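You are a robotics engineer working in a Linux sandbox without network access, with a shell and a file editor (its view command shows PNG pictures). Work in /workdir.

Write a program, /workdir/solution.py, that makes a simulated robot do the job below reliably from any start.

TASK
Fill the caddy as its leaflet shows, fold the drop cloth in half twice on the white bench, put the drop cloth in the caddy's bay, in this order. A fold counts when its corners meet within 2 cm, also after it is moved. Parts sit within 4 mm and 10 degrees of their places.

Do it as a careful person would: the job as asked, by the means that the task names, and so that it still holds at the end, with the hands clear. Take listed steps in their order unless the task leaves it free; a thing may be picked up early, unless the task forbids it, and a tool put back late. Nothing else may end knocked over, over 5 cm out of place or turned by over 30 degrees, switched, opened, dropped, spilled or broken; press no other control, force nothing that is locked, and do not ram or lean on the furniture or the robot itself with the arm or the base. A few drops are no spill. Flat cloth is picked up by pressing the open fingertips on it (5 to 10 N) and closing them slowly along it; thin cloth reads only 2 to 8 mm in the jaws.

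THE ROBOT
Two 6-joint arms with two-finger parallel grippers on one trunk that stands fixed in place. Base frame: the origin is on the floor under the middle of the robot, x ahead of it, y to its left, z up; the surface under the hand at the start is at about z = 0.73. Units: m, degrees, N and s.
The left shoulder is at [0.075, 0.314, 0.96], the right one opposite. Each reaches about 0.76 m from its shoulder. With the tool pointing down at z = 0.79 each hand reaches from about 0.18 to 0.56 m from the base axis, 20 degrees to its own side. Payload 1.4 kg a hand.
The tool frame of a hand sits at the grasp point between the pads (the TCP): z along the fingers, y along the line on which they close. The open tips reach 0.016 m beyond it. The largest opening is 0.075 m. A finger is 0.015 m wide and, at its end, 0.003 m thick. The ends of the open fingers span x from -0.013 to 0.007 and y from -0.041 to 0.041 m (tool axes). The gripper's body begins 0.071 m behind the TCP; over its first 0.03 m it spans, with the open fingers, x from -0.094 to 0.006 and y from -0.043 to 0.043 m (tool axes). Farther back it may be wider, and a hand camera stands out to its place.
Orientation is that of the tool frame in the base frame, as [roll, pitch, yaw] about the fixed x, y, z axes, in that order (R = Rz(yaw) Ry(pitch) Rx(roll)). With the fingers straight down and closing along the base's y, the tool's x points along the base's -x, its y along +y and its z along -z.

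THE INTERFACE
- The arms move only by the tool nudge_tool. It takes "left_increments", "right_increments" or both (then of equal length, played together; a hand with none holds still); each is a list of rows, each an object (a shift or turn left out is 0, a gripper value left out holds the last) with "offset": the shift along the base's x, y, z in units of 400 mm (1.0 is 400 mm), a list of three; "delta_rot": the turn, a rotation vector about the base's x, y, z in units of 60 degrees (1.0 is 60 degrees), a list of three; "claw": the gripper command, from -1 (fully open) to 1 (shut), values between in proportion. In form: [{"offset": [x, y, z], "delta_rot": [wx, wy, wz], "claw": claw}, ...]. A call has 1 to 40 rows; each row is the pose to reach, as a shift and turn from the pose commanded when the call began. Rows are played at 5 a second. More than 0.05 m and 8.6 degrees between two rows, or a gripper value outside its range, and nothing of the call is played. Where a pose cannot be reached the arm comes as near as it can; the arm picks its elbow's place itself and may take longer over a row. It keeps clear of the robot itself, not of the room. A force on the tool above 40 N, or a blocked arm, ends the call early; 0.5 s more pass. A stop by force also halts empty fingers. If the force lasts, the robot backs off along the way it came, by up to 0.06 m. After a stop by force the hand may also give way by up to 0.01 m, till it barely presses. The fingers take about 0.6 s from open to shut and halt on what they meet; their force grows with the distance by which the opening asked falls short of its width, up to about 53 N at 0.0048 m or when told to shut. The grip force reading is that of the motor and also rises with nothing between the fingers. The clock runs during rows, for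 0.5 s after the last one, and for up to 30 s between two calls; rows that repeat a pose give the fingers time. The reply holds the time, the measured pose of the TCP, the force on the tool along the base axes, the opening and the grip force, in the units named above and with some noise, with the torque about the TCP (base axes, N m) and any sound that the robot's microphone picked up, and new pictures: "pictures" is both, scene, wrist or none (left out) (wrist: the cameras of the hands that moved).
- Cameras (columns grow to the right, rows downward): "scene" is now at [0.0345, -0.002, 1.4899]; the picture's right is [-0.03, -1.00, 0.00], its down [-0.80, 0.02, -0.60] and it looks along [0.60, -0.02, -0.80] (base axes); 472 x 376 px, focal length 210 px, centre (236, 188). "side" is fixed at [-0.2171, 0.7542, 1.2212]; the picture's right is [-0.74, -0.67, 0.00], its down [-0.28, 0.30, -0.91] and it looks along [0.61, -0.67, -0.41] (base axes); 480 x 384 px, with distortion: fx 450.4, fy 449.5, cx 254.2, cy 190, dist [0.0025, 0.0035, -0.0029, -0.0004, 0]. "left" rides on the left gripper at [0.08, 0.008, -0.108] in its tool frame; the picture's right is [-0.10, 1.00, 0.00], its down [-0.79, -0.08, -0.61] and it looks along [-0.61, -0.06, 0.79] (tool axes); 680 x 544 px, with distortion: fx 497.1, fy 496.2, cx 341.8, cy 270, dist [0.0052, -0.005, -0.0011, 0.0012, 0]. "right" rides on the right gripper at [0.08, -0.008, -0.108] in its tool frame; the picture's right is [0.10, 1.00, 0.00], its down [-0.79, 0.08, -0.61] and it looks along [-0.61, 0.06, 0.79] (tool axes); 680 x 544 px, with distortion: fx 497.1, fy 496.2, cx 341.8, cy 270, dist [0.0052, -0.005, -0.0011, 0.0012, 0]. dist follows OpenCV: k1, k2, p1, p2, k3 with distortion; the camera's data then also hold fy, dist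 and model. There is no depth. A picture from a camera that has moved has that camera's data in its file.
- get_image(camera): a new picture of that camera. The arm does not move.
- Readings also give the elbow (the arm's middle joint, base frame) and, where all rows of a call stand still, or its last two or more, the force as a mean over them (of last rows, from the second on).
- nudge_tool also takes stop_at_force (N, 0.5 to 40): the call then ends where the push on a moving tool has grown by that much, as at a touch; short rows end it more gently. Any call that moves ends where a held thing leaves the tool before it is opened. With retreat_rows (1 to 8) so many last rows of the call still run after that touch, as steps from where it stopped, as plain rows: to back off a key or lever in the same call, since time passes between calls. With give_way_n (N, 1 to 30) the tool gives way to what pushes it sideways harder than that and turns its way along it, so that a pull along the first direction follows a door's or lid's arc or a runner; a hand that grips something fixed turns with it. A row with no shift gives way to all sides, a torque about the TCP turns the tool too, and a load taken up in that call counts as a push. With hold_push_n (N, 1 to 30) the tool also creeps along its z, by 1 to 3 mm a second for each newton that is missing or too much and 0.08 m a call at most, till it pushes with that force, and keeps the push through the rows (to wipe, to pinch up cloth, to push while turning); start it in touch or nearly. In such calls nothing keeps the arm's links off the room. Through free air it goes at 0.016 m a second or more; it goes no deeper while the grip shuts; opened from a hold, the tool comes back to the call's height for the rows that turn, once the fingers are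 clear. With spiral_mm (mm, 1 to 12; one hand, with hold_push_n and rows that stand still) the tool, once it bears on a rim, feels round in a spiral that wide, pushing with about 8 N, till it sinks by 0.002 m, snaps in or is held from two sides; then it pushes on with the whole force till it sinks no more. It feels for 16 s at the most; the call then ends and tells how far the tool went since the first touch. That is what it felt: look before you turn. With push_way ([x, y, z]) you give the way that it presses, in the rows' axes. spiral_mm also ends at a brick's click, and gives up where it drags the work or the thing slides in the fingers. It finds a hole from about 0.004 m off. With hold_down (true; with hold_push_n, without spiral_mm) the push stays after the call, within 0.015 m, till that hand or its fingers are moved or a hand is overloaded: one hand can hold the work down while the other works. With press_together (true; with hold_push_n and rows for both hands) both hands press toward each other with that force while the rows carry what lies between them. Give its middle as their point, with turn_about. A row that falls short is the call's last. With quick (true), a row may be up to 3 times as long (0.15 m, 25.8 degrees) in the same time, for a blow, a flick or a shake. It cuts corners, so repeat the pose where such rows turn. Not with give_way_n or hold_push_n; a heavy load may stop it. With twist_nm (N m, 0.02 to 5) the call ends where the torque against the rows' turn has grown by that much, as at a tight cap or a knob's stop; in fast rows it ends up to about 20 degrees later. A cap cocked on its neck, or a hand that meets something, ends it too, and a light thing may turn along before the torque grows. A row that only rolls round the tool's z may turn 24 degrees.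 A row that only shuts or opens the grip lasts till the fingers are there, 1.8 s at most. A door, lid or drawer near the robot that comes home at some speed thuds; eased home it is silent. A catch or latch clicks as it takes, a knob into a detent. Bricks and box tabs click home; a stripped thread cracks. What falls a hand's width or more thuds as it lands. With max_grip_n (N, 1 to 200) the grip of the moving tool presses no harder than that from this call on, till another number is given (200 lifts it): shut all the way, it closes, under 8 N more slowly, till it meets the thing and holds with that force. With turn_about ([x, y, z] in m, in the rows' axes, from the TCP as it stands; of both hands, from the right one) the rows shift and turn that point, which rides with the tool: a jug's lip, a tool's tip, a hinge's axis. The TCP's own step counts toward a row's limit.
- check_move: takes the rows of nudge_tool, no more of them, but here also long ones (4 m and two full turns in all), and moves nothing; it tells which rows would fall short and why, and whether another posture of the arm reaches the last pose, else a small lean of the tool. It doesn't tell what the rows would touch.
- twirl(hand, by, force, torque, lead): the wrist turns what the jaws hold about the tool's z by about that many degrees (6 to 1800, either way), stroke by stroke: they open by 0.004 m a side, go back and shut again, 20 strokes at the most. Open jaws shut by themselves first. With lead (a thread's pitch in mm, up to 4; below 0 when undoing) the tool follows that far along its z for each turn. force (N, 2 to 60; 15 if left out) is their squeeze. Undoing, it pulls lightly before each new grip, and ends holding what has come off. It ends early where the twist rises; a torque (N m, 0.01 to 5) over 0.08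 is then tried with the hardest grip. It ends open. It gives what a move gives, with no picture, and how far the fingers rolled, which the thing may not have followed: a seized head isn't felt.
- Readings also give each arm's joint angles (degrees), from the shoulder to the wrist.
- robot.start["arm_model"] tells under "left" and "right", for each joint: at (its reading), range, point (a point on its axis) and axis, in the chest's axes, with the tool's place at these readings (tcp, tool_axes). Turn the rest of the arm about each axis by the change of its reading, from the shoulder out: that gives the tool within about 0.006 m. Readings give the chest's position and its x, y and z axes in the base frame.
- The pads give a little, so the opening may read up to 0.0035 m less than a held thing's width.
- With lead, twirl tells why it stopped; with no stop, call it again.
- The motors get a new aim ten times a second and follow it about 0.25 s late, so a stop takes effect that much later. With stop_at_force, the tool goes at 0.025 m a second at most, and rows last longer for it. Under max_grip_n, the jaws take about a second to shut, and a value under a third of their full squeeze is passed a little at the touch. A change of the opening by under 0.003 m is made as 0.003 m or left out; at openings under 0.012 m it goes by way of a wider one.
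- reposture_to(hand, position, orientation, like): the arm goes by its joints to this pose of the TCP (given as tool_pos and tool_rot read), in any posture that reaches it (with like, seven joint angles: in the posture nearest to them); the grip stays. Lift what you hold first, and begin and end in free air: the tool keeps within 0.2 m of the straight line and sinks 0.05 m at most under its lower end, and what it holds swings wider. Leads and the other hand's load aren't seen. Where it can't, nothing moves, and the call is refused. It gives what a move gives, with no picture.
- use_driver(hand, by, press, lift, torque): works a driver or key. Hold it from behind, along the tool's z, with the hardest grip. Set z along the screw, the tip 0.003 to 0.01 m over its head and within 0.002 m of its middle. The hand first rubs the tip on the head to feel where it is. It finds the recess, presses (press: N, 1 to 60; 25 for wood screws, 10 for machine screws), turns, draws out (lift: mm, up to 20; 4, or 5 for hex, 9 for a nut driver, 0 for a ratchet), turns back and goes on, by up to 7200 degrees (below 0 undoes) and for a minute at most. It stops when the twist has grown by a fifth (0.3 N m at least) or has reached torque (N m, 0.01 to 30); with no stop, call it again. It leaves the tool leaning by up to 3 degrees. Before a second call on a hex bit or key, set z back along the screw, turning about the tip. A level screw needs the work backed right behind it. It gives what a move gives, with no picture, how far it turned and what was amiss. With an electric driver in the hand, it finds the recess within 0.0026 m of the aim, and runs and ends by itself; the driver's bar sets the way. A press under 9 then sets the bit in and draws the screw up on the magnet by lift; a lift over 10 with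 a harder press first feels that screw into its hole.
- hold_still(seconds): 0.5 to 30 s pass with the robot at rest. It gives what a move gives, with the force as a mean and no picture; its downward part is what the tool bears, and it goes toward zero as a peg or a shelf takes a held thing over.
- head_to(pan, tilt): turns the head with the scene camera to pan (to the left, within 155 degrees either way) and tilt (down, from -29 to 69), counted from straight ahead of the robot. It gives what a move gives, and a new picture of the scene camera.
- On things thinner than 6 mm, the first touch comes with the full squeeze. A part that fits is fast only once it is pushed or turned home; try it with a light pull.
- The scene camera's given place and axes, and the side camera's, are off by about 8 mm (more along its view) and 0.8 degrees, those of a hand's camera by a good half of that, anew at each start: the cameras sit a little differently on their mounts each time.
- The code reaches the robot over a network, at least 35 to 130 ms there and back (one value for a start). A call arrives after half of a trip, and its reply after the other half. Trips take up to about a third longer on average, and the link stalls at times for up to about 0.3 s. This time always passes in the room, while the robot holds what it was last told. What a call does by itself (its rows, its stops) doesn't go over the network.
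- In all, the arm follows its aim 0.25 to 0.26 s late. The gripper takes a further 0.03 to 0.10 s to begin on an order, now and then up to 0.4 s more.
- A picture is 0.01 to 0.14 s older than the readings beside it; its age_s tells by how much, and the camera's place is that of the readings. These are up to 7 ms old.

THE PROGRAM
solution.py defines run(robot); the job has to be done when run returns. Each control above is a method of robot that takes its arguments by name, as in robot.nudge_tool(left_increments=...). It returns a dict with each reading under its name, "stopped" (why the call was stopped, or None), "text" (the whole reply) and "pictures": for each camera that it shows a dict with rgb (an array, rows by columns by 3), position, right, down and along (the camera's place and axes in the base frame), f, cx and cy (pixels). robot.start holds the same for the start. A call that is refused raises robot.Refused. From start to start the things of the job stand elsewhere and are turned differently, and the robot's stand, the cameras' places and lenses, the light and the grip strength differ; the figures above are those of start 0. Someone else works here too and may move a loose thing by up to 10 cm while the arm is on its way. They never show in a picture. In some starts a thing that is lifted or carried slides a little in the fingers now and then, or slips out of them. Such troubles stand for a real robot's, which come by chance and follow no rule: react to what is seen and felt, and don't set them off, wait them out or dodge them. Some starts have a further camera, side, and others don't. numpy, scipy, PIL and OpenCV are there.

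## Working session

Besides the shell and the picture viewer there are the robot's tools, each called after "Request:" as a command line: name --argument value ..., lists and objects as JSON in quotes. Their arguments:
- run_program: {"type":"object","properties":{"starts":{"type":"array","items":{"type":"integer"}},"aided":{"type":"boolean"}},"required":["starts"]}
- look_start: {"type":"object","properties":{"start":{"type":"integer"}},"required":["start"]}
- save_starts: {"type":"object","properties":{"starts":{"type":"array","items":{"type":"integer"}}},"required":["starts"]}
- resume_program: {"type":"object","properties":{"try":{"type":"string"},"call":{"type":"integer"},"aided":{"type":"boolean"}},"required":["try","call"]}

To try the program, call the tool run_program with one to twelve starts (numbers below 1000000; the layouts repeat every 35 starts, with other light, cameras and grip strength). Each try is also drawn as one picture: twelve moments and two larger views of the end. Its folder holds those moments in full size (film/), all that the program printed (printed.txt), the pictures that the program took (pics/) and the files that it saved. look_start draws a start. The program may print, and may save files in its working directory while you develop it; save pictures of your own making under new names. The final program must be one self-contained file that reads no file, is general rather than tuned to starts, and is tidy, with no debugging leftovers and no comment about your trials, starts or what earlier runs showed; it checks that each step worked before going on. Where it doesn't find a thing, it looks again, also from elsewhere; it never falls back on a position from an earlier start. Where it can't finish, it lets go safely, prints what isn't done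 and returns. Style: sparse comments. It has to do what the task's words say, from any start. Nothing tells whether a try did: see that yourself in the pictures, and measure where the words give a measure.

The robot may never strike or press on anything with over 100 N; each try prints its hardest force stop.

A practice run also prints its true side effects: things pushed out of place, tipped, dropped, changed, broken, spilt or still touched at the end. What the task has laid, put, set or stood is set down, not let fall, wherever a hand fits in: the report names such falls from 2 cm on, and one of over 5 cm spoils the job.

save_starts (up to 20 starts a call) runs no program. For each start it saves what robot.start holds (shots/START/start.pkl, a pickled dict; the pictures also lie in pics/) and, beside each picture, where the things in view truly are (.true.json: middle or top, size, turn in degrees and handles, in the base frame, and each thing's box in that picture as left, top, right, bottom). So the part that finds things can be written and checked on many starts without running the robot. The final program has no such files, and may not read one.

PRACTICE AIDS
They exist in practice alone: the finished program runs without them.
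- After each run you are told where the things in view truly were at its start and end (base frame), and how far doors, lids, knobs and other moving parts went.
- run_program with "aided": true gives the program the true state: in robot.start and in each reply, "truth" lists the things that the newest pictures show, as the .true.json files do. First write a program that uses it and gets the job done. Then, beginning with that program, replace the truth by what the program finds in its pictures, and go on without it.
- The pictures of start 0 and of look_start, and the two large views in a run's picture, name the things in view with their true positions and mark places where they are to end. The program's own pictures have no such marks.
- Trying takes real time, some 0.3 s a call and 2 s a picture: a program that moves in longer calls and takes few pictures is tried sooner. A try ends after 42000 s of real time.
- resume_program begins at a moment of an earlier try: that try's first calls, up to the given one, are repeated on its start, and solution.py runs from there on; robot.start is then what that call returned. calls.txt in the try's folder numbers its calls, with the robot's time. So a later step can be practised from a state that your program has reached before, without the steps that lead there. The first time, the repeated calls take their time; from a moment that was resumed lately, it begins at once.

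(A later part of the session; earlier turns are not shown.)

Request:
run_program --starts '[1,2,3,6,9,12,13,16]' --aided true

```text
start 1: the program ran to its end; ended at 88 s after 41 calls; force stops 0; side effects: none; picture: runs/010_start1/film.png
truly, at the start (base frame, m): paint caddy middle [0.388, -0.405, 0.748], turned -81.0 degrees; red paint pot middle [0.282, 0.275, 0.764], turned -7.0 degrees; yellow paint pot middle [0.55, 0.272, 0.745], turned 87.0 degrees; green paint pot middle [0.23, 0.196, 0.764], turned 110.0 degrees; blue paint pot middle [0.359, 0.35, 0.752], turned -53.0 degrees; black paint pot middle [0.302, 0.342, 0.752], turned 129.0 degrees; stencil brush middle [0.475, 0.298, 0.791], turned -90.0 degrees; stencil brush middle [0.475, 0.246, 0.791], turned -90.0 degrees; stencil brush middle [0.475, 0.194, 0.791], turned -90.0 degrees; drop cloth middle [0.395, -0.02, 0.731], its own corners [[0.195, 0.127, 0.731], [0.197, -0.168, 0.731], [0.593, -0.166, 0.731], [0.593, 0.125, 0.731]], 99% lying open; white bench top [0.495, -0.27, 0.73], turned -90.0 degrees; caddy's bay top [0.442, -0.397, 0.736], turned -81.0 degrees; brown project board middle [0.37, 0.245, 0.745], turned -90.0 degrees; paint caddy leaflet middle [0.714, -0.039, 0.863], turned -90.0 degrees
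truly, at the end (base frame, m): paint caddy middle [0.388, -0.405, 0.748], turned -81.0 degrees; red paint pot middle [0.282, 0.275, 0.764], turned -7.0 degrees; yellow paint pot middle [0.55, 0.272, 0.745], turned 87.0 degrees; green paint pot middle [0.23, 0.196, 0.764], turned 110.0 degrees; blue paint pot middle [0.359, 0.35, 0.752], turned -53.0 degrees; black paint pot middle [0.302, 0.342, 0.752], turned 129.0 degrees; stencil brush middle [0.475, 0.298, 0.791], turned -90.0 degrees; stencil brush middle [0.475, 0.246, 0.791], turned -90.0 degrees; stencil brush middle [0.475, 0.194, 0.791], turned -90.0 degrees; drop cloth middle [0.413, -0.021, 0.74], its own corners [[0.316, -0.086, 0.731], [0.362, -0.112, 0.731], [0.392, -0.074, 0.731], [0.312, -0.076, 0.731]], 26% lying open; white bench top [0.495, -0.27, 0.73], turned -90.0 degrees; paint caddy leaflet middle [0.714, -0.039, 0.863], turned -90.0 degrees; brown project board middle [0.37, 0.245, 0.745], turned -90.0 degrees; tile collage leaflet middle [0.564, 0.03, 0.508], turned -90.0 degrees
ERR

start 2: the program ran to its end; ended at 97 s after 44 calls; force stops 0; side effects: none; picture: runs/010_start2/film.png
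truly, at the start (base frame, m): paint caddy middle [0.532, -0.352, 0.748], turned -73.0 degrees; red paint pot middle [0.638, 0.333, 0.745], turned 95.0 degrees; yellow paint pot middle [0.51, 0.31, 0.764], turned 71.0 degrees; green paint pot middle [0.354, 0.388, 0.745], turned 7.0 degrees; blue paint pot middle [0.295, 0.261, 0.752], turned -104.0 degrees; white paint pot middle [0.542, 0.205, 0.752], turned -159.0 degrees; black paint pot middle [0.552, 0.422, 0.752], turned 22.0 degrees; stencil brush middle [0.557, 0.351, 0.791], turned -84.0 degrees; stencil brush middle [0.563, 0.3, 0.791], turned -84.0 degrees; stencil brush middle [0.568, 0.248, 0.791], turned -84.0 degrees; drop cloth middle [0.445, 0.03, 0.731], its own corners [[0.245, 0.177, 0.731], [0.247, -0.118, 0.731], [0.643, -0.116, 0.731], [0.643, 0.175, 0.731]], 99% lying open; white bench top [0.545, -0.22, 0.73], turned -90.0 degrees; caddy's bay top [0.585, -0.336, 0.736], turned -73.0 degrees; brown project board middle [0.459, 0.288, 0.745], turned -84.0 degrees
truly, at the end (base frame, m): paint caddy middle [0.532, -0.352, 0.748], turned -73.0 degrees; red paint pot middle [0.638, 0.333, 0.745], turned 95.0 degrees; yellow paint pot middle [0.51, 0.31, 0.764], turned 71.0 degrees; green paint pot middle [0.354, 0.388, 0.745], turned 7.0 degrees; blue paint pot middle [0.295, 0.261, 0.752], turned -104.0 degrees; white paint pot middle [0.542, 0.205, 0.752], turned -159.0 degrees; black paint pot middle [0.552, 0.422, 0.752], turned 22.0 degrees; stencil brush middle [0.557, 0.351, 0.791], turned -84.0 degrees; stencil brush middle [0.563, 0.3, 0.791], turned -84.0 degrees; stencil brush middle [0.568, 0.248, 0.791], turned -84.0 degrees; drop cloth middle [0.422, 0.022, 0.739], its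 own corners [[0.37, -0.096, 0.739], [0.432, -0.128, 0.736], [0.578, -0.005, 0.733], [0.416, 0.082, 0.731]], 39% lying open; white bench top [0.545, -0.22, 0.73], turned -90.0 degrees; caddy's bay top [0.585, -0.336, 0.736], turned -73.0 degrees; brown project board middle [0.459, 0.288, 0.745], turned -84.0 degrees
ERR

start 3: the program ran to its end; ended at 87 s after 42 calls; force stops 0; side effects: none; picture: runs/010_start3/film.png
truly, at the start (base frame, m): paint caddy middle [0.483, -0.323, 0.748], turned 82.0 degrees; red paint pot middle [0.518, 0.361, 0.752], turned 51.0 degrees; yellow paint pot middle [0.646, 0.196, 0.752], turned -145.0 degrees; green paint pot middle [0.62, 0.272, 0.752], turned 55.0 degrees; blue paint pot middle [0.488, 0.179, 0.764], turned -91.0 degrees; white paint pot middle [0.393, 0.356, 0.745], turned 176.0 degrees; black paint pot middle [0.305, 0.362, 0.752], turned -56.0 degrees; stencil brush middle [0.543, 0.273, 0.791], turned -94.0 degrees; stencil brush middle [0.539, 0.221, 0.791], turned -94.0 degrees; stencil brush middle [0.535, 0.169, 0.791], turned -94.0 degrees; drop cloth middle [0.495, -0.02, 0.731], its own corners [[0.295, 0.127, 0.731], [0.297, -0.168, 0.731], [0.693, -0.166, 0.731], [0.693, 0.125, 0.731]], 99% lying open; white bench top [0.595, -0.27, 0.73], turned -90.0 degrees; caddy's bay top [0.428, -0.316, 0.736], turned 82.0 degrees; brown project board middle [0.434, 0.229, 0.745], turned -94.0 degrees
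truly, at the end (base frame, m): paint caddy middle [0.483, -0.323, 0.748], turned 82.0 degrees; red paint pot middle [0.518, 0.361, 0.752], turned 51.0 degrees; yellow paint pot middle [0.646, 0.196, 0.752], turned -145.0 degrees; green paint pot middle [0.62, 0.272, 0.752], turned 55.0 degrees; blue paint pot middle [0.488, 0.179, 0.764], turned -91.0 degrees; white paint pot middle [0.393, 0.356, 0.745], turned 176.0 degrees; black paint pot middle [0.305, 0.362, 0.752], turned -56.0 degrees; stencil brush middle [0.543, 0.273, 0.791], turned -94.0 degrees; stencil brush middle [0.539, 0.221, 0.791], turned -94.0 degrees; stencil brush middle [0.535, 0.169, 0.791], turned -94.0 degrees; drop cloth middle [0.455, -0.02, 0.741], its own corners [[0.415, -0.157, 0.731], [0.472, -0.168, 0.733], [0.599, -0.046, 0.734], [0.438, 0.033, 0.731]], 37% lying open; caddy's bay top [0.428, -0.316, 0.736], turned 82.0 degrees; brown project board middle [0.434, 0.229, 0.745], turned -94.0 degrees
ERR

start 6: the program ran to its end; ended at 41 s after 23 calls; force stops 0; side effects: none; picture: runs/010_start6/film.png
truly, at the start (base frame, m): paint caddy middle [0.516, -0.459, 0.748], turned -179.0 degrees; red paint pot middle [0.415, 0.311, 0.764], turned 32.0 degrees; yellow paint pot middle [0.267, 0.342, 0.752], turned 85.0 degrees; green paint pot middle [0.601, 0.346, 0.752], turned 9.0 degrees; blue paint pot middle [0.332, 0.358, 0.752], turned 160.0 degrees; white paint pot middle [0.623, 0.158, 0.752], turned -1.0 degrees; black paint pot middle [0.503, 0.158, 0.752], turned -47.0 degrees; stencil brush middle [0.55, 0.302, 0.791], turned -90.0 degrees; stencil brush middle [0.55, 0.25, 0.791], turned -90.0 degrees; stencil brush middle [0.55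, 0.198, 0.791], turned -90.0 degrees; drop cloth middle [0.495, -0.02, 0.731], its own corners [[0.295, 0.127, 0.731], [0.297, -0.168, 0.731], [0.693, -0.166, 0.731], [0.693, 0.125, 0.731]], 99% lying open; white bench top [0.595, -0.27, 0.73], turned -90.0 degrees; caddy's bay top [0.517, -0.514, 0.736], turned -179.0 degrees; brown project board middle [0.445, 0.25, 0.745], turned -90.0 degrees
truly, at the end (base frame, m): paint caddy middle [0.516, -0.459, 0.748], turned -179.0 degrees; red paint pot middle [0.415, 0.312, 0.764], turned 32.0 degrees; yellow paint pot middle [0.267, 0.342, 0.752], turned 85.0 degrees; green paint pot middle [0.601, 0.346, 0.752], turned 9.0 degrees; blue paint pot middle [0.332, 0.358, 0.752], turned 160.0 degrees; white paint pot middle [0.623, 0.158, 0.752], turned -1.0 degrees; black paint pot middle [0.503, 0.161, 0.752], turned -46.0 degrees; stencil brush middle [0.55, 0.303, 0.791], turned -90.0 degrees; stencil brush middle [0.55, 0.251, 0.791], turned -90.0 degrees; stencil brush middle [0.55, 0.199, 0.791], turned -90.0 degrees; drop cloth middle [0.456, 0.008, 0.733], its own corners [[0.268, 0.033, 0.732], [0.477, -0.181, 0.731], [0.515, -0.139, 0.731], [0.31, 0.078, 0.731]], 55% lying open; white bench top [0.595, -0.27, 0.73], turned -90.0 degrees; caddy's bay top [0.517, -0.514, 0.736], turned -179.0 degrees; brown project board middle [0.445, 0.251, 0.745], turned -90.0 degrees; paint caddy leaflet middle [0.811, -0.052, 0.863], turned -88.0 degrees; tile collage leaflet middle [0.664, 0.03, 0.508], turned -90.0 degrees
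ERR

start 9: the program ran to its end; ended at 40 s after 23 calls; force stops 0; side effects: none; picture: runs/010_start9/film.png
truly, at the start (base frame, m): paint caddy middle [0.49, -0.295, 0.748], turned -86.0 degrees; red paint pot middle [0.347, 0.365, 0.752], turned 75.0 degrees; yellow paint pot middle [0.593, 0.386, 0.752], turned -2.0 degrees; green paint pot middle [0.468, 0.301, 0.764], turned -62.0 degrees; blue paint pot middle [0.326, 0.205, 0.764], turned -33.0 degrees; white paint pot middle [0.629, 0.299, 0.752], turned -100.0 degrees; black paint pot middle [0.463, 0.361, 0.752], turned 148.0 degrees; stencil brush middle [0.55, 0.302, 0.791], turned -90.0 degrees; stencil brush middle [0.55, 0.25, 0.791], turned -90.0 degrees; stencil brush middle [0.55, 0.198, 0.791], turned -90.0 degrees; drop cloth middle [0.462, -0.002, 0.731], its own corners [[0.263, 0.145, 0.731], [0.264, -0.15, 0.731], [0.66, -0.148, 0.731], [0.66, 0.142, 0.731]], 99% lying open; white bench top [0.595, -0.27, 0.73], turned -90.0 degrees; caddy's bay top [0.544, -0.291, 0.736], turned -86.0 degrees; brown project board middle [0.445, 0.25, 0.745], turned -90.0 degrees
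truly, at the end (base frame, m): paint caddy middle [0.49, -0.295, 0.748], turned -86.0 degrees; red paint pot middle [0.347, 0.365, 0.752], turned 75.0 degrees; yellow paint pot middle [0.593, 0.386, 0.752], turned -2.0 degrees; green paint pot middle [0.468, 0.301, 0.764], turned -62.0 degrees; blue paint pot middle [0.326, 0.205, 0.764], turned -33.0 degrees; white paint pot middle [0.629, 0.299, 0.752], turned -100.0 degrees; black paint pot middle [0.463, 0.361, 0.752], turned 148.0 degrees; stencil brush middle [0.55, 0.302, 0.791], turned -90.0 degrees; stencil brush middle [0.55, 0.25, 0.791], turned -90.0 degrees; stencil brush middle [0.55, 0.198, 0.791], turned -90.0 degrees; drop cloth middle [0.434, 0.011, 0.735], its own corners [[0.251, 0.029, 0.731], [0.465, -0.179, 0.732], [0.488, -0.129, 0.731], [0.293, 0.096, 0.731]], 53% lying open; brown project board middle [0.445, 0.25, 0.745], turned -90.0 degrees; paint caddy leaflet middle [0.826, -0.026, 0.863], turned -89.0 degrees; tile collage leaflet middle [0.664, 0.03, 0.508], turned -90.0 degrees
ERR

start 12: the program ran to its end; ended at 89 s after 43 calls; force stops 0; side effects: none; picture: runs/010_start12/film.png
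truly, at the start (base frame, m): paint caddy middle [0.463, -0.342, 0.748], turned -95.0 degrees; red paint pot middle [0.3, 0.4, 0.752], turned 131.0 degrees; yellow paint pot middle [0.246, 0.281, 0.764], turned 99.0 degrees; green paint pot middle [0.268, 0.222, 0.764], turned -112.0 degrees; blue paint pot middle [0.575, 0.367, 0.752], turned 54.0 degrees; white paint pot middle [0.485, 0.413, 0.752], turned -81.0 degrees; black paint pot middle [0.553, 0.236, 0.752], turned -104.0 degrees; stencil brush middle [0.487, 0.341, 0.791], turned -87.0 degrees; stencil brush middle [0.49, 0.289, 0.791], turned -87.0 degrees; stencil brush middle [0.493, 0.237, 0.791], turned -87.0 degrees; drop cloth middle [0.445, 0.03, 0.731], its own corners [[0.245, 0.177, 0.731], [0.247, -0.118, 0.731], [0.643, -0.116, 0.731], [0.643, 0.175, 0.731]], 99% lying open; white bench top [0.545, -0.22, 0.73], turned -90.0 degrees; caddy's bay top [0.518, -0.347, 0.736], turned -95.0 degrees; brown project board middle [0.385, 0.283, 0.745], turned -87.0 degrees
truly, at the end (base frame, m): paint caddy middle [0.463, -0.342, 0.748], turned -95.0 degrees; red paint pot middle [0.3, 0.4, 0.752], turned 131.0 degrees; yellow paint pot middle [0.246, 0.281, 0.764], turned 99.0 degrees; green paint pot middle [0.268, 0.222, 0.764], turned -112.0 degrees; blue paint pot middle [0.575, 0.367, 0.752], turned 54.0 degrees; white paint pot middle [0.485, 0.413, 0.752], turned -81.0 degrees; black paint pot middle [0.553, 0.236, 0.752], turned -104.0 degrees; stencil brush middle [0.487, 0.341, 0.791], turned -87.0 degrees; stencil brush middle [0.49, 0.289, 0.791], turned -87.0 degrees; stencil brush middle [0.493, 0.237, 0.791], turned -87.0 degrees; drop cloth middle [0.408, 0.004, 0.743],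 its own corners [[0.381, -0.126, 0.731], [0.449, -0.112, 0.731], [0.502, -0.049, 0.731], [0.4, -0.01, 0.731]], 29% lying open; white bench top [0.545, -0.22, 0.73], turned -90.0 degrees; caddy's bay top [0.518, -0.347, 0.736], turned -95.0 degrees; brown project board middle [0.385, 0.283, 0.745], turned -87.0 degrees
ERR

start 13: the program ran to its end; ended at 82 s after 43 calls; force stops 0; side effects: none; picture: runs/010_start13/film.png
truly, at the start (base frame, m): paint caddy middle [0.467, -0.285, 0.748], turned -172.0 degrees; red paint pot middle [0.314, 0.478, 0.752], turned 119.0 degrees; yellow paint pot middle [0.387, 0.371, 0.764], turned -169.0 degrees; green paint pot middle [0.574, 0.453, 0.752], turned -55.0 degrees; blue paint pot middle [0.566, 0.374, 0.752], turned -176.0 degrees; white paint pot middle [0.475, 0.53, 0.752], turned -91.0 degrees; black paint pot middle [0.427, 0.317, 0.764], turned -116.0 degrees; stencil brush middle [0.486, 0.424, 0.791], turned -94.0 degrees; stencil brush middle [0.483, 0.372, 0.791], turned -94.0 degrees; stencil brush middle [0.479, 0.32, 0.791], turned -94.0 degrees; drop cloth middle [0.445, 0.13, 0.731], its own corners [[0.245, 0.277, 0.731], [0.247, -0.018, 0.731], [0.643, -0.016, 0.731], [0.643, 0.275, 0.731]], 99% lying open; white bench top [0.545, -0.12, 0.73], turned -90.0 degrees; caddy's bay top [0.474, -0.34, 0.736], turned -172.0 degrees; brown project board middle [0.378, 0.38, 0.745], turned -94.0 degrees
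truly, at the end (base frame, m): paint caddy middle [0.467, -0.285, 0.748], turned -172.0 degrees; red paint pot middle [0.314, 0.478, 0.752], turned 119.0 degrees; yellow paint pot middle [0.387, 0.371, 0.764], turned -169.0 degrees; green paint pot middle [0.574, 0.453, 0.752], turned -55.0 degrees; blue paint pot middle [0.566, 0.374, 0.752], turned -176.0 degrees; white paint pot middle [0.475, 0.53, 0.752], turned -91.0 degrees; black paint pot middle [0.427, 0.317, 0.764], turned -116.0 degrees; stencil brush middle [0.486, 0.424, 0.791], turned -94.0 degrees; stencil brush middle [0.483, 0.372, 0.791], turned -94.0 degrees; stencil brush middle [0.479, 0.32, 0.791], turned -94.0 degrees; drop cloth middle [0.425, 0.077, 0.743], its own corners [[0.429, 0.239, 0.731], [0.424, 0.19, 0.731], [0.394, 0.056, 0.731], [0.539, 0.073, 0.731]], 33% lying open; white bench top [0.545, -0.12, 0.73], turned -90.0 degrees; caddy's bay top [0.474, -0.34, 0.736], turned -172.0 degrees; brown project board middle [0.378, 0.38, 0.745], turned -94.0 degrees; paint caddy leaflet middle [0.769, 0.144, 0.863], turned -89.0 degrees
ERR

start 16: the program ran to its end; ended at 91 s after 44 calls; force stops 0; side effects: none; picture: runs/010_start16/film.png
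truly, at the start (base frame, m): paint caddy middle [0.483, -0.393, 0.748], turned 79.0 degrees; red paint pot middle [0.581, 0.352, 0.752], turned 19.0 degrees; yellow paint pot middle [0.272, 0.334, 0.752], turned 32.0 degrees; green paint pot middle [0.412, 0.368, 0.752], turned 144.0 degrees; blue paint pot middle [0.596, 0.193, 0.752], turned -18.0 degrees; white paint pot middle [0.401, 0.254, 0.764], turned 37.0 degrees; black paint pot middle [0.237, 0.202, 0.764], turned -17.0 degrees; stencil brush middle [0.474, 0.279, 0.791], turned -95.0 degrees; stencil brush middle [0.47, 0.227, 0.791], turned -95.0 degrees; stencil brush middle [0.466, 0.176, 0.791], turned -95.0 degrees; drop cloth middle [0.445, -0.02, 0.731], its own corners [[0.245, 0.127, 0.731], [0.247, -0.168, 0.731], [0.643, -0.166, 0.731], [0.643, 0.125, 0.731]], 99% lying open; white bench top [0.545, -0.27, 0.73], turned -90.0 degrees; caddy's bay top [0.429, -0.383, 0.736], turned 79.0 degrees; brown project board middle [0.365, 0.236, 0.745], turned -95.0 degrees
truly, at the end (base frame, m): paint caddy middle [0.483, -0.393, 0.748], turned 79.0 degrees; red paint pot middle [0.581, 0.352, 0.752], turned 19.0 degrees; yellow paint pot middle [0.272, 0.334, 0.752], turned 32.0 degrees; green paint pot middle [0.412, 0.368, 0.752], turned 144.0 degrees; blue paint pot middle [0.596, 0.193, 0.752], turned -18.0 degrees; white paint pot middle [0.401, 0.254, 0.764], turned 37.0 degrees; black paint pot middle [0.237, 0.202, 0.764], turned -17.0 degrees; stencil brush middle [0.474, 0.279, 0.791], turned -95.0 degrees; stencil brush middle [0.47, 0.227, 0.791], turned -95.0 degrees; stencil brush middle [0.466, 0.176, 0.791], turned -95.0 degrees; drop cloth middle [0.403, -0.018, 0.745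], its own corners [[0.305, -0.108, 0.732], [0.35, -0.105, 0.731], [0.397, -0.043, 0.731], [0.322, 0.005, 0.731]], 25% lying open; white bench top [0.545, -0.27, 0.73], turned -90.0 degrees; caddy's bay top [0.429, -0.383, 0.736], turned 79.0 degrees; paint caddy leaflet middle [0.765, 0.046, 0.863], turned -85.0 degrees; brown project board middle [0.365, 0.236, 0.745], turned -95.0 degrees
ERR
```

```bash
cd /workdir; for s in 1 2 3 6 9 12 13 16; do echo "== $s"; grep -h "errors\|spread" runs/010_start$s/log.txt | sed 's/array//g'; grep -h "arc 4\|arc 12" runs/010_start$s/log.txt | awk '{for(i=1;i<=NF;i++) if($i=="w") printf "%s ", $(i+1)} END{print ""}'; grep "stop stop" runs/010_start$s/log.txt | cut -c1-20,100-220 | head -3; done; W=300 CROP=30,100,400,330 python dev/grid.py 010 side "arc 4:1,arc 7:1,arc 9:1,FOLD1,FOLD2" 1 2 6 12 16
```

```text
== 1
   FOLD1 errors [([-0.002,  0.002,  0.002]), ([-0.008,  0.002,  0.001])]
   FOLD2 spread 0.080
0.0022 0.0022 0.0022 0.0022 0.0026 0.0026 0.0026 0.0022 
== 2
   FOLD1 errors [([-0.006,  0.007,  0.001]), ([-0.004,  0.006,  0.001])]
   FOLD2 spread 0.227
0.0025 0.0025 0.0025 0.0025 0.0020 0.0022 0.0020 0.0022 
== 3
   FOLD1 errors [([-0.004,  0.003,  0.002]), ([-0.003,  0.003,  0.001])]
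   FOLD2 spread 0.215
0.0021 0.0021 0.0021 0.0021 0.0018 0.0023 0.0018 0.0023 
== 6
   FOLD1 errors [([-0.062, -0.002,  0.001]), ([-0.057, -0.003,  0.   ])]
0.0028 0.0018 0.0028 0.0016 
== 9
   FOLD1 errors [([-0.077, -0.017,  0.   ]), ([-0.052, -0.019,  0.001])]
0.0022 0.0022 0.0022 0.0022 
== 12
   FOLD1 errors [([-0.005,  0.003,  0.002]), ([-0.01 ,  0.002,  0.002])]
   FOLD2 spread 0.143
0.0022 0.0022 0.0022 0.0022 0.0022 0.0026 0.0022 0.0026 
== 13
   FOLD1 errors [([-0.029,  0.018,  0.   ]), ([-0.008, -0.001,  0.002])]
   FOLD2 spread 0.199
0.0027 0.0025 0.0027 0.0025 0.0020 0.0090 0.0020 0.0090 
== 16
   FOLD1 errors [([-0.01 ,  0.001,  0.002]), ([-0.016, -0.   ,  0.001])]
   FOLD2 spread 0.114
0.0021 0.0017 0.0021 0.0015 0.0027 0.0021 0.0027 0.0021 
```

View /tmp/s.png

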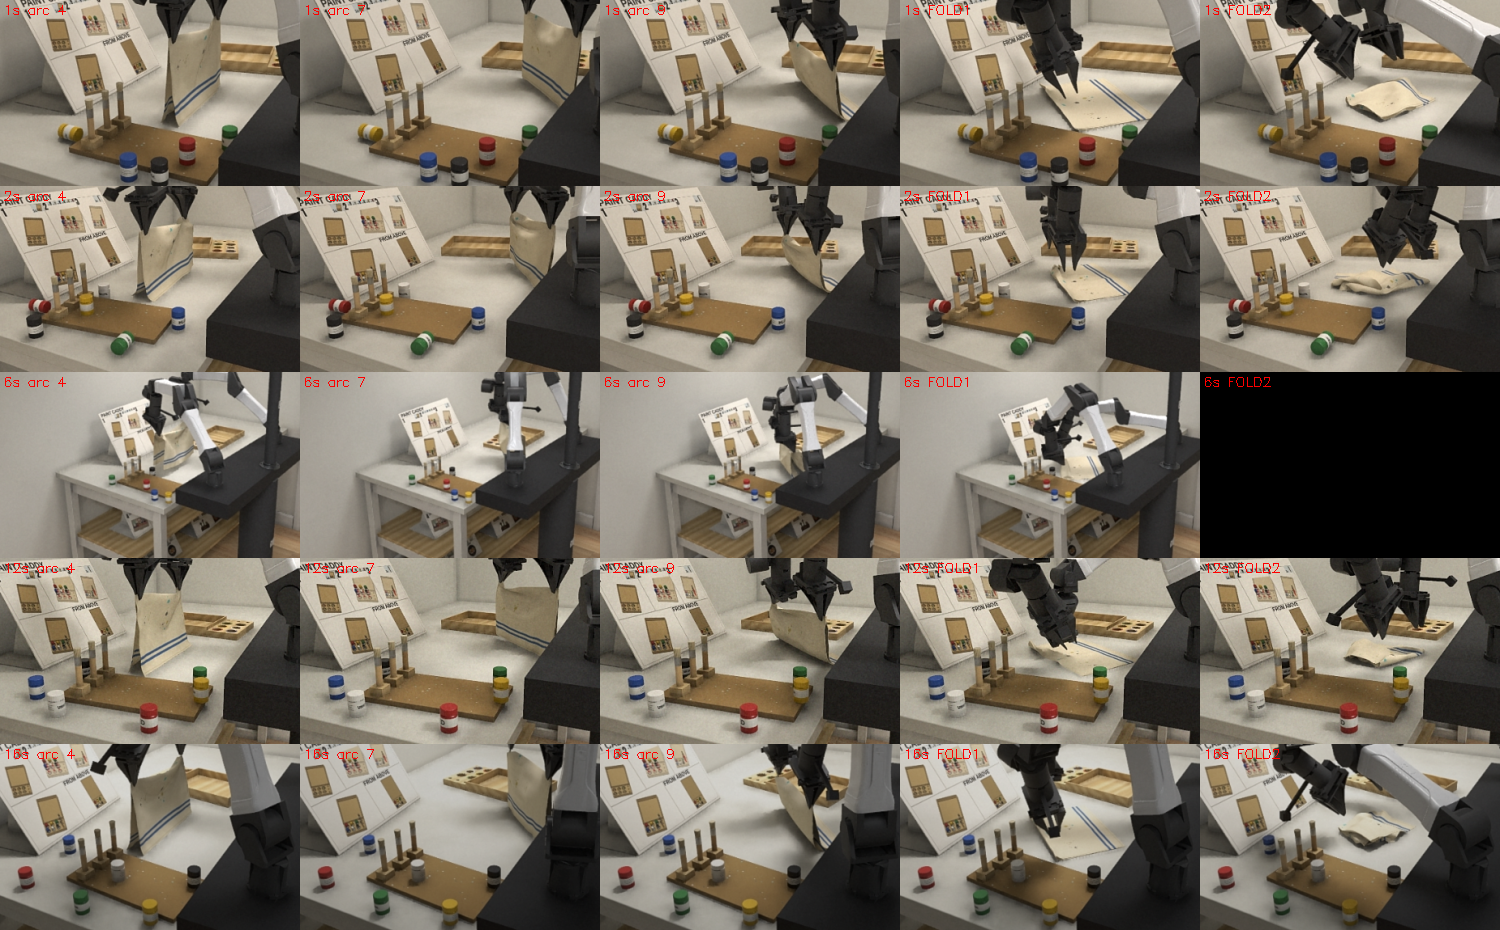

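```bash
cd /workdir; W=300 CROP=130,80,400,300 python dev/grid.py 010 side "pinched:0:1,arc 4:1:1,arc 7:1:1,arc 9:1:1,FOLD2" 1 2 12 16; O=/tmp/s2.png W=300 CROP=40,0,640,400 python dev/grid.py 010 left,right "over:0:1,eased:0:1,arc 4:0:1,arc 7:0:1,arc 12:0:1" 1 12;  sed -n '/FOLD1 err/,$p' runs/010_start1/log.txt | cut -c1-170 | head -32
```

```text
   FOLD1 errors [array([-0.002,  0.002,  0.002]), array([-0.008,  0.002,  0.001])]
   GAPS 0.000 0.8s [[[-133, -19, -21], [-133, -19, -21]], [[-43, 2, 1], [-43, 2, 1]]]
24 over left p [0.472  0.0482 0.7518] pitch 28.0 F [-8.5  5.2  1.9] w 0.0454 g 0.0 stop None
24 over right p [ 0.3539 -0.0803  0.7489] pitch 2.1 F [-0.1  0.7  1.9] w 0.0432 g 0.0 stop None
   goal [array([0.4712, 0.0483, 0.7479]), array([ 0.3544, -0.08  ,  0.7465])] [0.045, np.float64(0.0429)]
25 pressed left p [0.4746 0.0479 0.7491] pitch 27.6 F [ 5.7 -2.8 10.8] w 0.0454 g 0.1 stop None
25 pressed right p [ 0.352  -0.0824  0.7462] pitch 1.7 F [-0.1  0.3  7.5] w 0.0432 g 0.1 stop None
26 closed left p [0.4714 0.0483 0.7492] pitch 28.0 F [ 1.1 -0.8 10.2] w 0.0026 g 54.9 stop None
26 closed right p [ 0.3618 -0.0722  0.7465] pitch 0.9 F [-4.1 -2.3  8.6] w 0.0026 g 43.6 stop None
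27 eased left p [0.473  0.0455 0.7524] pitch 28.4 F [-8.5  4.9  2. ] w 0.0026 g 55.0 stop None
27 eased right p [ 0.362  -0.0713  0.7476] pitch 0.8 F [-3.3 -3.   4.4] w 0.0026 g 42.1 stop None
   CLOTH pinched 28 t 53 [[0.244, 0.002, 0.733], [0.446, -0.187, 0.734], [0.449, -0.185, 0.732], [0.247, 0.0, 0.731]] 0.748 0.46
   GAPS 0.001 5.3s [[[-133, -19, -21], [-110, -10, -27], [-111, -22, -37]], [[-42, 0, 1], [-19, 0, 2], [-17, -19, 13]]]
29 arc 4 left p [0.4703 0.0446 0.8912] pitch 29.2 F [ 2.4 -1.2 -1.9] w 0.0026 g 54.6 stop None
29 arc 4 right p [ 0.3628 -0.0724  0.8911] pitch 1.0 F [ 0.1 -0.2 -3. ] w 0.0026 g 42.7 stop None
   CLOTH arc 30 t 60 [[0.299, -0.075, 0.781], [0.363, -0.133, 0.78], [0.401, -0.125, 0.745], [0.309, -0.066, 0.77]] 0.892 0.15
31 arc 7 left p [0.3344 0.1062 0.9017] pitch 29.2 F [ 4.3 -0.4  0.9] w 0.0026 g 54.7 stop None
31 arc 7 right p [ 0.279  -0.0402  0.8978] pitch 2.1 F [4.5 3.3 1. ] w 0.0022 g 42.6 stop None
   CLOTH arc 32 t 63 [[0.223, -0.065, 0.786], [0.304, -0.094, 0.783], [0.336, -0.065, 0.749], [0.229, -0.053, 0.774]] 0.898 0.13
33 arc 9 left p [0.4119 0.0777 0.8302] pitch 30.2 F [-7.   1.5  0.7] w 0.0026 g 55.4 stop None
33 arc 9 right p [ 0.3549 -0.0703  0.8353] pitch 10.3 F [-6.2 -2.9  0.8] w 0.0022 g 42.5 stop None
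   CLOTH arc 34 t 65 [[0.274, -0.088, 0.738], [0.333, -0.101, 0.732], [0.356, -0.063, 0.731], [0.264, -0.077, 0.731]] 0.839 0.2
35 arc 12 left p [0.5048 0.0483 0.7539] pitch 42.7 F [ 1.8 -1.7  0.6] w 0.0026 g 55.6 stop None
35 arc 12 right p [ 0.4489 -0.1055  0.7571] pitch 22.5 F [-11.1  -2.7   1.5] w 0.0022 g 42.1 stop None
   CLOTH arc 36 t 68 [[0.319, -0.087, 0.731], [0.363, -0.112, 0.731], [0.392, -0.074, 0.731], [0.314, -0.076, 0.731]] 0.769 0.25
   CLOTH FOLD2 40 t 81 [[0.316, -0.086, 0.731], [0.362, -0.112, 0.731], [0.392, -0.074, 0.731], [0.312, -0.076, 0.731]] 0.768 0.26
   FOLD2 spread 0.080
Traceback (most recent call last):
  File "solution.py", line 1142, in run
    try: carry(w, *fold2(w, *fold1(w, *P[0]), *P[1]), *P[2])
         ~~~~~^^^^^^^^^^^^^^^^^^^^^^^^^^^^^^^^^^^^^^^^^^^^^^
  File "solution.py", line 1118, in carry
```

View /tmp/s.png

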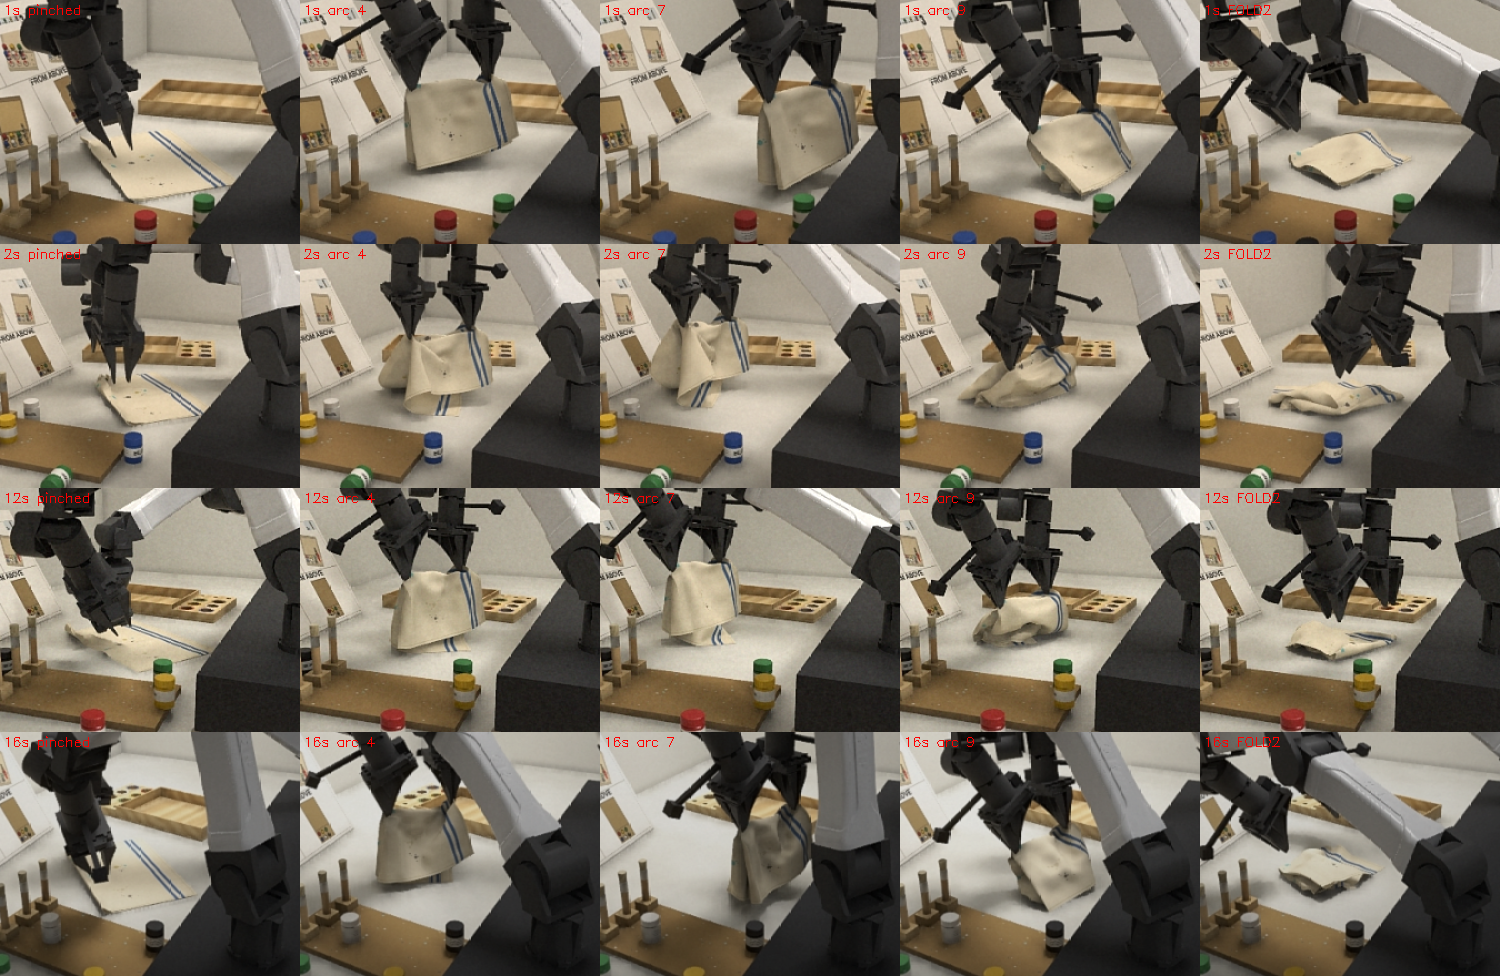

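View /tmp/s2.png

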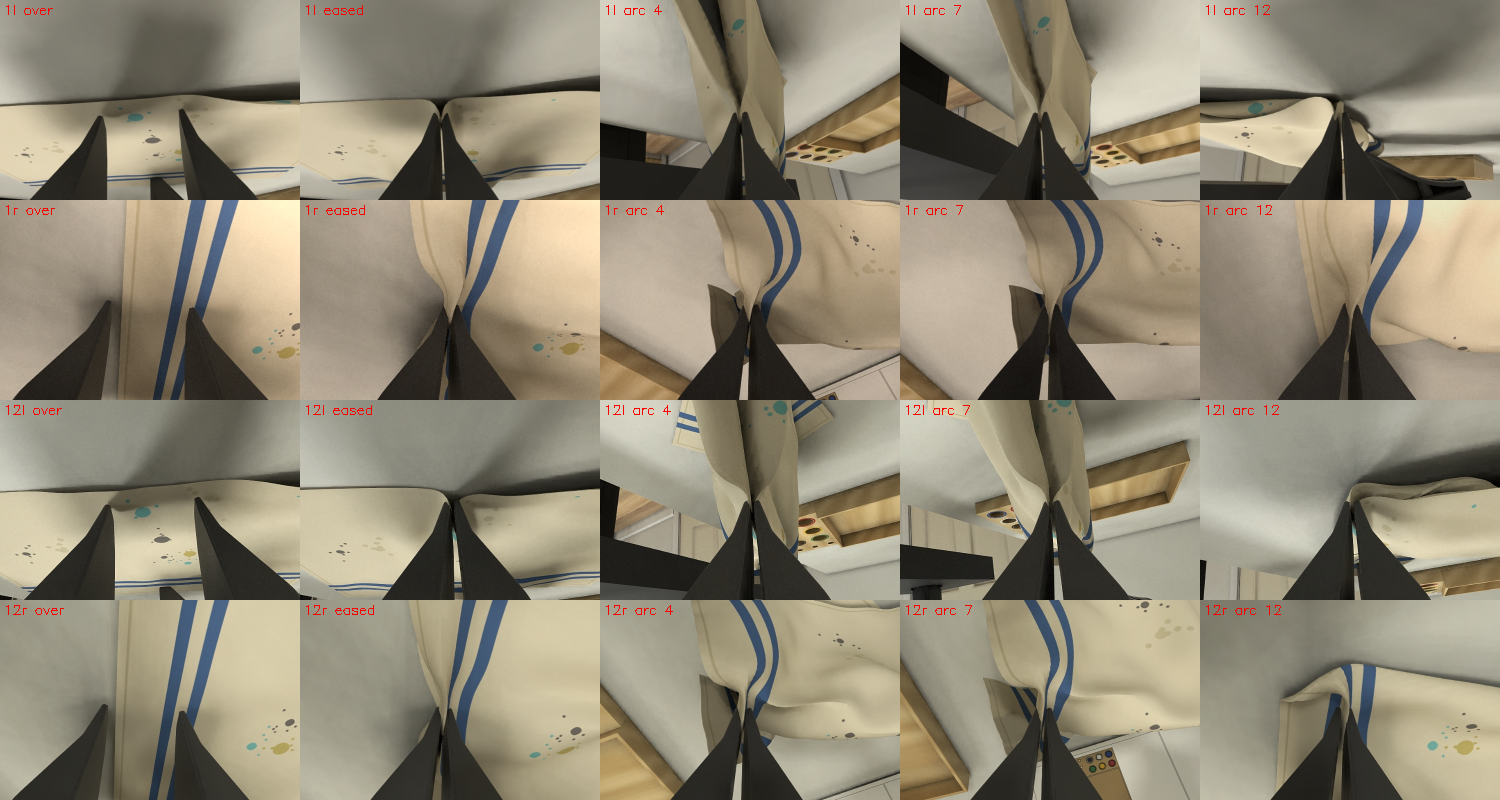

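```bash
cd /workdir
sed -n '/^PLANS/,$p' dev/x3.py | cut -c1-260; for s in $(ls runs | grep 007); do echo $s; grep -h "pressed\|closed\|CLOTH" runs/$s/log.txt | cut -c1-150 | sed -n '8,22p' | sed 's/stop None//; s/  */ /g'; done | head -60
```

```text
PLANS = {13: ((.04, .005, .014, 6, .3, 5), (.04, .005, 0, 6, 0), ('open', .04, 6)),
         12: ((.04, -.01, .012, 'hold', .3, 5), (.04, -.008, 0, 'hold', 0), ('mid', .06, 'hold')),
         2: ((.025, .003, .006, 6, .3, 20), (.04, -.008, 0, 6, 35), ('spine', .04, 6)),
         6: ((.03, -.008, .008, 6, 1., 20), (.04, .01, 1, 6, 0), ('open', .05, 6)),
         1: ((.02, .002, .02, 4, .0, 0), (.06, -.008, 0, 8, 0), ('mid', .07, 8))}
def run(robot):
    w = fresh_state(Worker, Recorder(robot)); t0 = time.time()
    w.robot.head_to(pan=0, tilt=60)
    for f, args in zip((fold1, fold2, carry), PLANS[START]):
        try: log(f.__name__, args); f(w, *args)
        except Exception:
            log(traceback.format_exc()); print('ERR'); break
        log('real %.0f' % (time.time() - t0))
007_start1
 CLOTH arc 21 t 42 [[0.195, 0.127, 0.731], [0.197, -0.168, 0.731], [0.59, -0.171, 0.731], [0.592, 0.127, 0.731]] 0.735 0.99
 CLOTH opened 24 t 45 [[0.195, 0.127, 0.731], [0.197, -0.168, 0.731], [0.59, -0.171, 0.731], [0.592, 0.127, 0.731]] 0.735 0.99
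 CLOTH risen 27 t 47 [[0.195, 0.127, 0.731], [0.197, -0.168, 0.731], [0.59, -0.171, 0.731], [0.592, 0.127, 0.731]] 0.735 0.99
 CLOTH FOLD1 30 t 52 [[0.195, 0.127, 0.731], [0.197, -0.168, 0.731], [0.59, -0.171, 0.731], [0.592, 0.127, 0.731]] 0.735 0.99
34 pressed left p [0.2929 0.1099 0.7485] pitch 0.3 F [ 0.2 -0.7 11.1] w 0.0598 g 0.0 
35 closed left p [0.2947 0.1022 0.748 ] pitch 1.9 F [-0.8 -0.2 10.9] w 0.0090 g 48.1 
 CLOTH pinched 38 t 71 [[0.217, 0.147, 0.731], [0.188, -0.148, 0.731], [0.583, -0.169, 0.731], [0.591, 0.13, 0.731]] 0.746 0.97
 CLOTH arc 41 t 74 [[0.261, 0.026, 0.796], [0.186, -0.145, 0.731], [0.583, -0.166, 0.731], [0.5, 0.104, 0.731]] 0.86 0.66
 CLOTH arc 44 t 76 [[0.242, -0.055, 0.76], [0.185, -0.145, 0.731], [0.583, -0.166, 0.731], [0.479, 0.089, 0.731]] 0.824 0.58
 CLOTH arc 47 t 79 [[0.229, -0.092, 0.735], [0.185, -0.145, 0.731], [0.583, -0.166, 0.731], [0.466, 0.073, 0.731]] 0.757 0.55
 CLOTH opened 50 t 82 [[0.222, -0.098, 0.736], [0.185, -0.145, 0.731], [0.583, -0.166, 0.731], [0.466, 0.073, 0.731]] 0.754 0.55
 CLOTH risen 53 t 84 [[0.222, -0.097, 0.736], [0.185, -0.145, 0.731], [0.583, -0.166, 0.731], [0.466, 0.073, 0.731]] 0.751 0.55
 CLOTH FOLD2 56 t 91 [[0.222, -0.097, 0.736], [0.185, -0.145, 0.731], [0.583, -0.166, 0.731], [0.466, 0.073, 0.731]] 0.751 0.55
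61 pressed right p [ 0.2999 -0.0901 0.7468] pitch 0.6 F [-1.9 -0.3 10.3] w 0.0698 g 0.1 
62 closed right p [ 0.2999 -0.0901 0.7459] pitch 0.3 F [-1.1 -0.7 10.3] w 0.0029 g 51.7 
007_start12
 CLOTH risen 25 t 38 [[0.251, 0.19, 0.731], [0.253, -0.105, 0.731], [0.298, -0.093, 0.734], [0.274, 0.175, 0.734]] 0.753 0.43
 CLOTH FOLD1 28 t 42 [[0.251, 0.19, 0.731], [0.253, -0.105, 0.731], [0.298, -0.093, 0.734], [0.274, 0.175, 0.734]] 0.753 0.43
34 closed left p [0.3488 0.1699 0.7475] pitch 0.8 F [ 2.2 0.1 10.1] w 0.0022 g 28.8 
 CLOTH pinched 36 t 61 [[0.254, 0.198, 0.731], [0.264, -0.091, 0.731], [0.309, -0.074, 0.734], [0.275, 0.194, 0.734]] 0.752 0.4
 CLOTH arc 39 t 64 [[0.344, 0.057, 0.752], [0.261, -0.091, 0.731], [0.307, -0.078, 0.734], [0.348, 0.053, 0.806]] 0.863 0.24
 CLOTH arc 42 t 66 [[0.346, 0.015, 0.746], [0.261, -0.091, 0.731], [0.307, -0.078, 0.734], [0.353, -0.017, 0.778]] 0.83 0.19
 CLOTH arc 45 t 69 [[0.344, -0.015, 0.736], [0.261, -0.091, 0.731], [0.307, -0.08, 0.734], [0.355, -0.063, 0.745]] 0.778 0.18
 CLOTH opened 48 t 70 [[0.343, -0.011, 0.737], [0.263, -0.09, 0.731], [0.309, -0.077, 0.734], [0.355, -0.059, 0.747]] 0.778 0.18
 CLOTH risen 51 t 72 [[0.343, -0.011, 0.736], [0.263, -0.09, 0.731], [0.309, -0.077, 0.734], [0.354, -0.06, 0.745]] 0.778 0.19
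 CLOTH FOLD2 54 t 79 [[0.343, -0.011, 0.736], [0.263, -0.09, 0.731], [0.309, -0.077, 0.734], [0.354, -0.06, 0.745]] 0.778 0.19
60 closed right p [ 0.3566 -0.0416 0.7496] pitch 0.9 F [-2.2 -0.1 8.9] w 0.0062 g 25.6 
 CLOTH pinched 62 t 100 [[0.344, -0.029, 0.733], [0.265, -0.091, 0.731], [0.31, -0.078, 0.734], [0.349, -0.042, 0.751]] 0.769 0.17
 CLOTH hanging 65 t 102 [[0.34, -0.047, 0.833], [0.259, -0.085, 0.731], [0.305, -0.092, 0.734], [0.343, -0.055, 0.864]] 0.878 0.14
 CLOTH over bay 68 t 107 [[0.514, -0.333, 0.871], [0.52, -0.198, 0.742], [0.533, -0.232, 0.746], [0.511, -0.342, 0.902]] 0.915 0.17
 CLOTH laid 71 t 110 [[0.516, -0.326, 0.742], [0.516, -0.196, 0.753], [0.529, -0.229, 0.75], [0.516, -0.342, 0.765]] 0.781 0.21
007_start13
 CLOTH arc 21 t 37 [[0.251, 0.272, 0.732], [0.258, -0.024, 0.731], [0.27, 0.016, 0.732], [0.277, 0.258, 0.734]] 0.766 0.45
 CLOTH opened 24 t 39 [[0.251, 0.272, 0.731], [0.258, -0.024, 0.731], [0.271, 0.005, 0.734], [0.278, 0.261, 0.734]] 0.757 0.46
 CLOTH risen 27 t 42 [[0.251, 0.272, 0.731], [0.258, -0.024, 0.731], [0.271, 0.005, 0.734], [0.278, 0.261, 0.734]] 0.757 0.46
 CLOTH FOLD1 30 t 47 [[0.251, 0.272, 0.731], [0.258, -0.024, 0.731], [0.271, 0.005, 0.734], [0.278, 0.261, 0.734]] 0.757 0.46
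34 pressed left p [0.3365 0.2625 0.7484] pitch 0.3 F [-0.5 1. 8.4] w 0.0395 g 0.1 
35 closed left p [0.3363 0.2637 0.7483] pitch 0.8 F [-0.8 1. 9.7] w 0.0035 g 8.0 
 CLOTH pinched 38 t 63 [[0.253, 0.277, 0.731], [0.265, -0.015, 0.731], [0.275, 0.014, 0.734], [0.285, 0.281, 0.737]] 0.752 0.44
 CLOTH arc 41 t 66 [[0.305, 0.271, 0.758], [0.262, -0.014, 0.731], [0.274, 0.015, 0.735], [0.342, 0.15, 0.821]] 0.86 0.34
 CLOTH arc 44 t 68 [[0.366, 0.217, 0.735], [0.262, -0.014, 0.731], [0.274, 0.015, 0.735], [0.339, 0.086, 0.79]] 0.824 0.29
 CLOTH arc 47 t 70 [[0.357, 0.19, 0.731], [0.262, -0.015, 0.731], [0.274, 0.014, 0.735], [0.329, 0.044, 0.754]] 0.771 0.25
 CLOTH opened 50 t 72 [[0.358, 0.191, 0.731], [0.262, -0.015, 0.731], [0.274, 0.014, 0.735], [0.327, 0.036, 0.752]] 0.769 0.25
 CLOTH risen 53 t 74 [[0.358, 0.191, 0.731], [0.262, -0.015, 0.731], [0.274, 0.014, 0.735], [0.329, 0.035, 0.751]] 0.768 0.25
 CLOTH FOLD2 56 t 79 [[0.358, 0.191, 0.731], [0.262, -0.015, 0.731], [0.274, 0.014, 0.735], [0.329, 0.035, 0.751]] 0.768 0.25
62 pressed right p [0.3325 0.0031 0.7494] pitch 0.6 F [1.6 0.6 8.4] w 0.0400 g 0.0 
63 closed right p [0.3326 0.0082 0.7491] pitch 1.4 F [-1.2 -0.9 9.2] w 0.0020 g 49.8 
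007_start2
 CLOTH arc 20 t 36 [[0.25, 0.177, 0.731], [0.248, -0.119, 0.731], [0.642, -0.122, 0.731], [0.644, 0.171, 0.731]] 0.733 1.0
 CLOTH opened 23 t 43 [[0.249, 0.16, 0.731], [0.248, -0.119, 0.731], [0.642, -0.122, 0.731], [0.643, 0.171, 0.731]] 0.744 1.0
 CLOTH risen 26 t 46 [[0.251, 0.172, 0.732], [0.248, -0.119, 0.731], [0.642, -0.122, 0.731], [0.643, 0.171, 0.731]] 0.736 1.0
 CLOTH FOLD1 29 t 51 [[0.251, 0.172, 0.732], [0.248, -0.119, 0.731], [0.642, -0.122, 0.731], [0.643, 0.171, 0.731]] 0.736 1.0
34 pressed left p [0.3449 0.1676 0.7471] pitch 0.5 F [1.5 0. 8.2] w 0.0398 g 0.1 
35 closed left p [0.3453 0.1639 0.7466] pitch 1.1 F [ 0.4 -0.8 10. ] w 0.0022 g 56.9 
 CLOTH pinched 38 t 64 [[0.266, 0.191, 0.738], [0.242, -0.103, 0.731], [0.636, -0.12, 0.731], [0.644, 0.173, 0.731]] 0.745 0.98
 CLOTH arc 41 t 68 [[0.261, 0.013, 0.834], [0.241, -0.102, 0.731], [0.638, -0.11, 0.731], [0.538, 0.161, 0.731]] 0.87 0.66
 CLOTH arc 44 t 71 [[0.268, -0.055, 0.772], [0.241, -0.102, 0.731], [0.638, -0.109, 0.731], [0.499, 0.132, 0.731]] 0.841 0.57
 CLOTH arc 47 t 73 [[0.281, -0.073, 0.746], [0.241, -0.102, 0.731], [0.638, -0.11, 0.731], [0.478, 0.11, 0.731]] 0.776 0.52
 CLOTH opened 50 t 76 [[0.28, -0.065, 0.733], [0.241, -0.102, 0.731], [0.638, -0.11, 0.731], [0.478, 0.11, 0.731]] 0.767 0.53
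```

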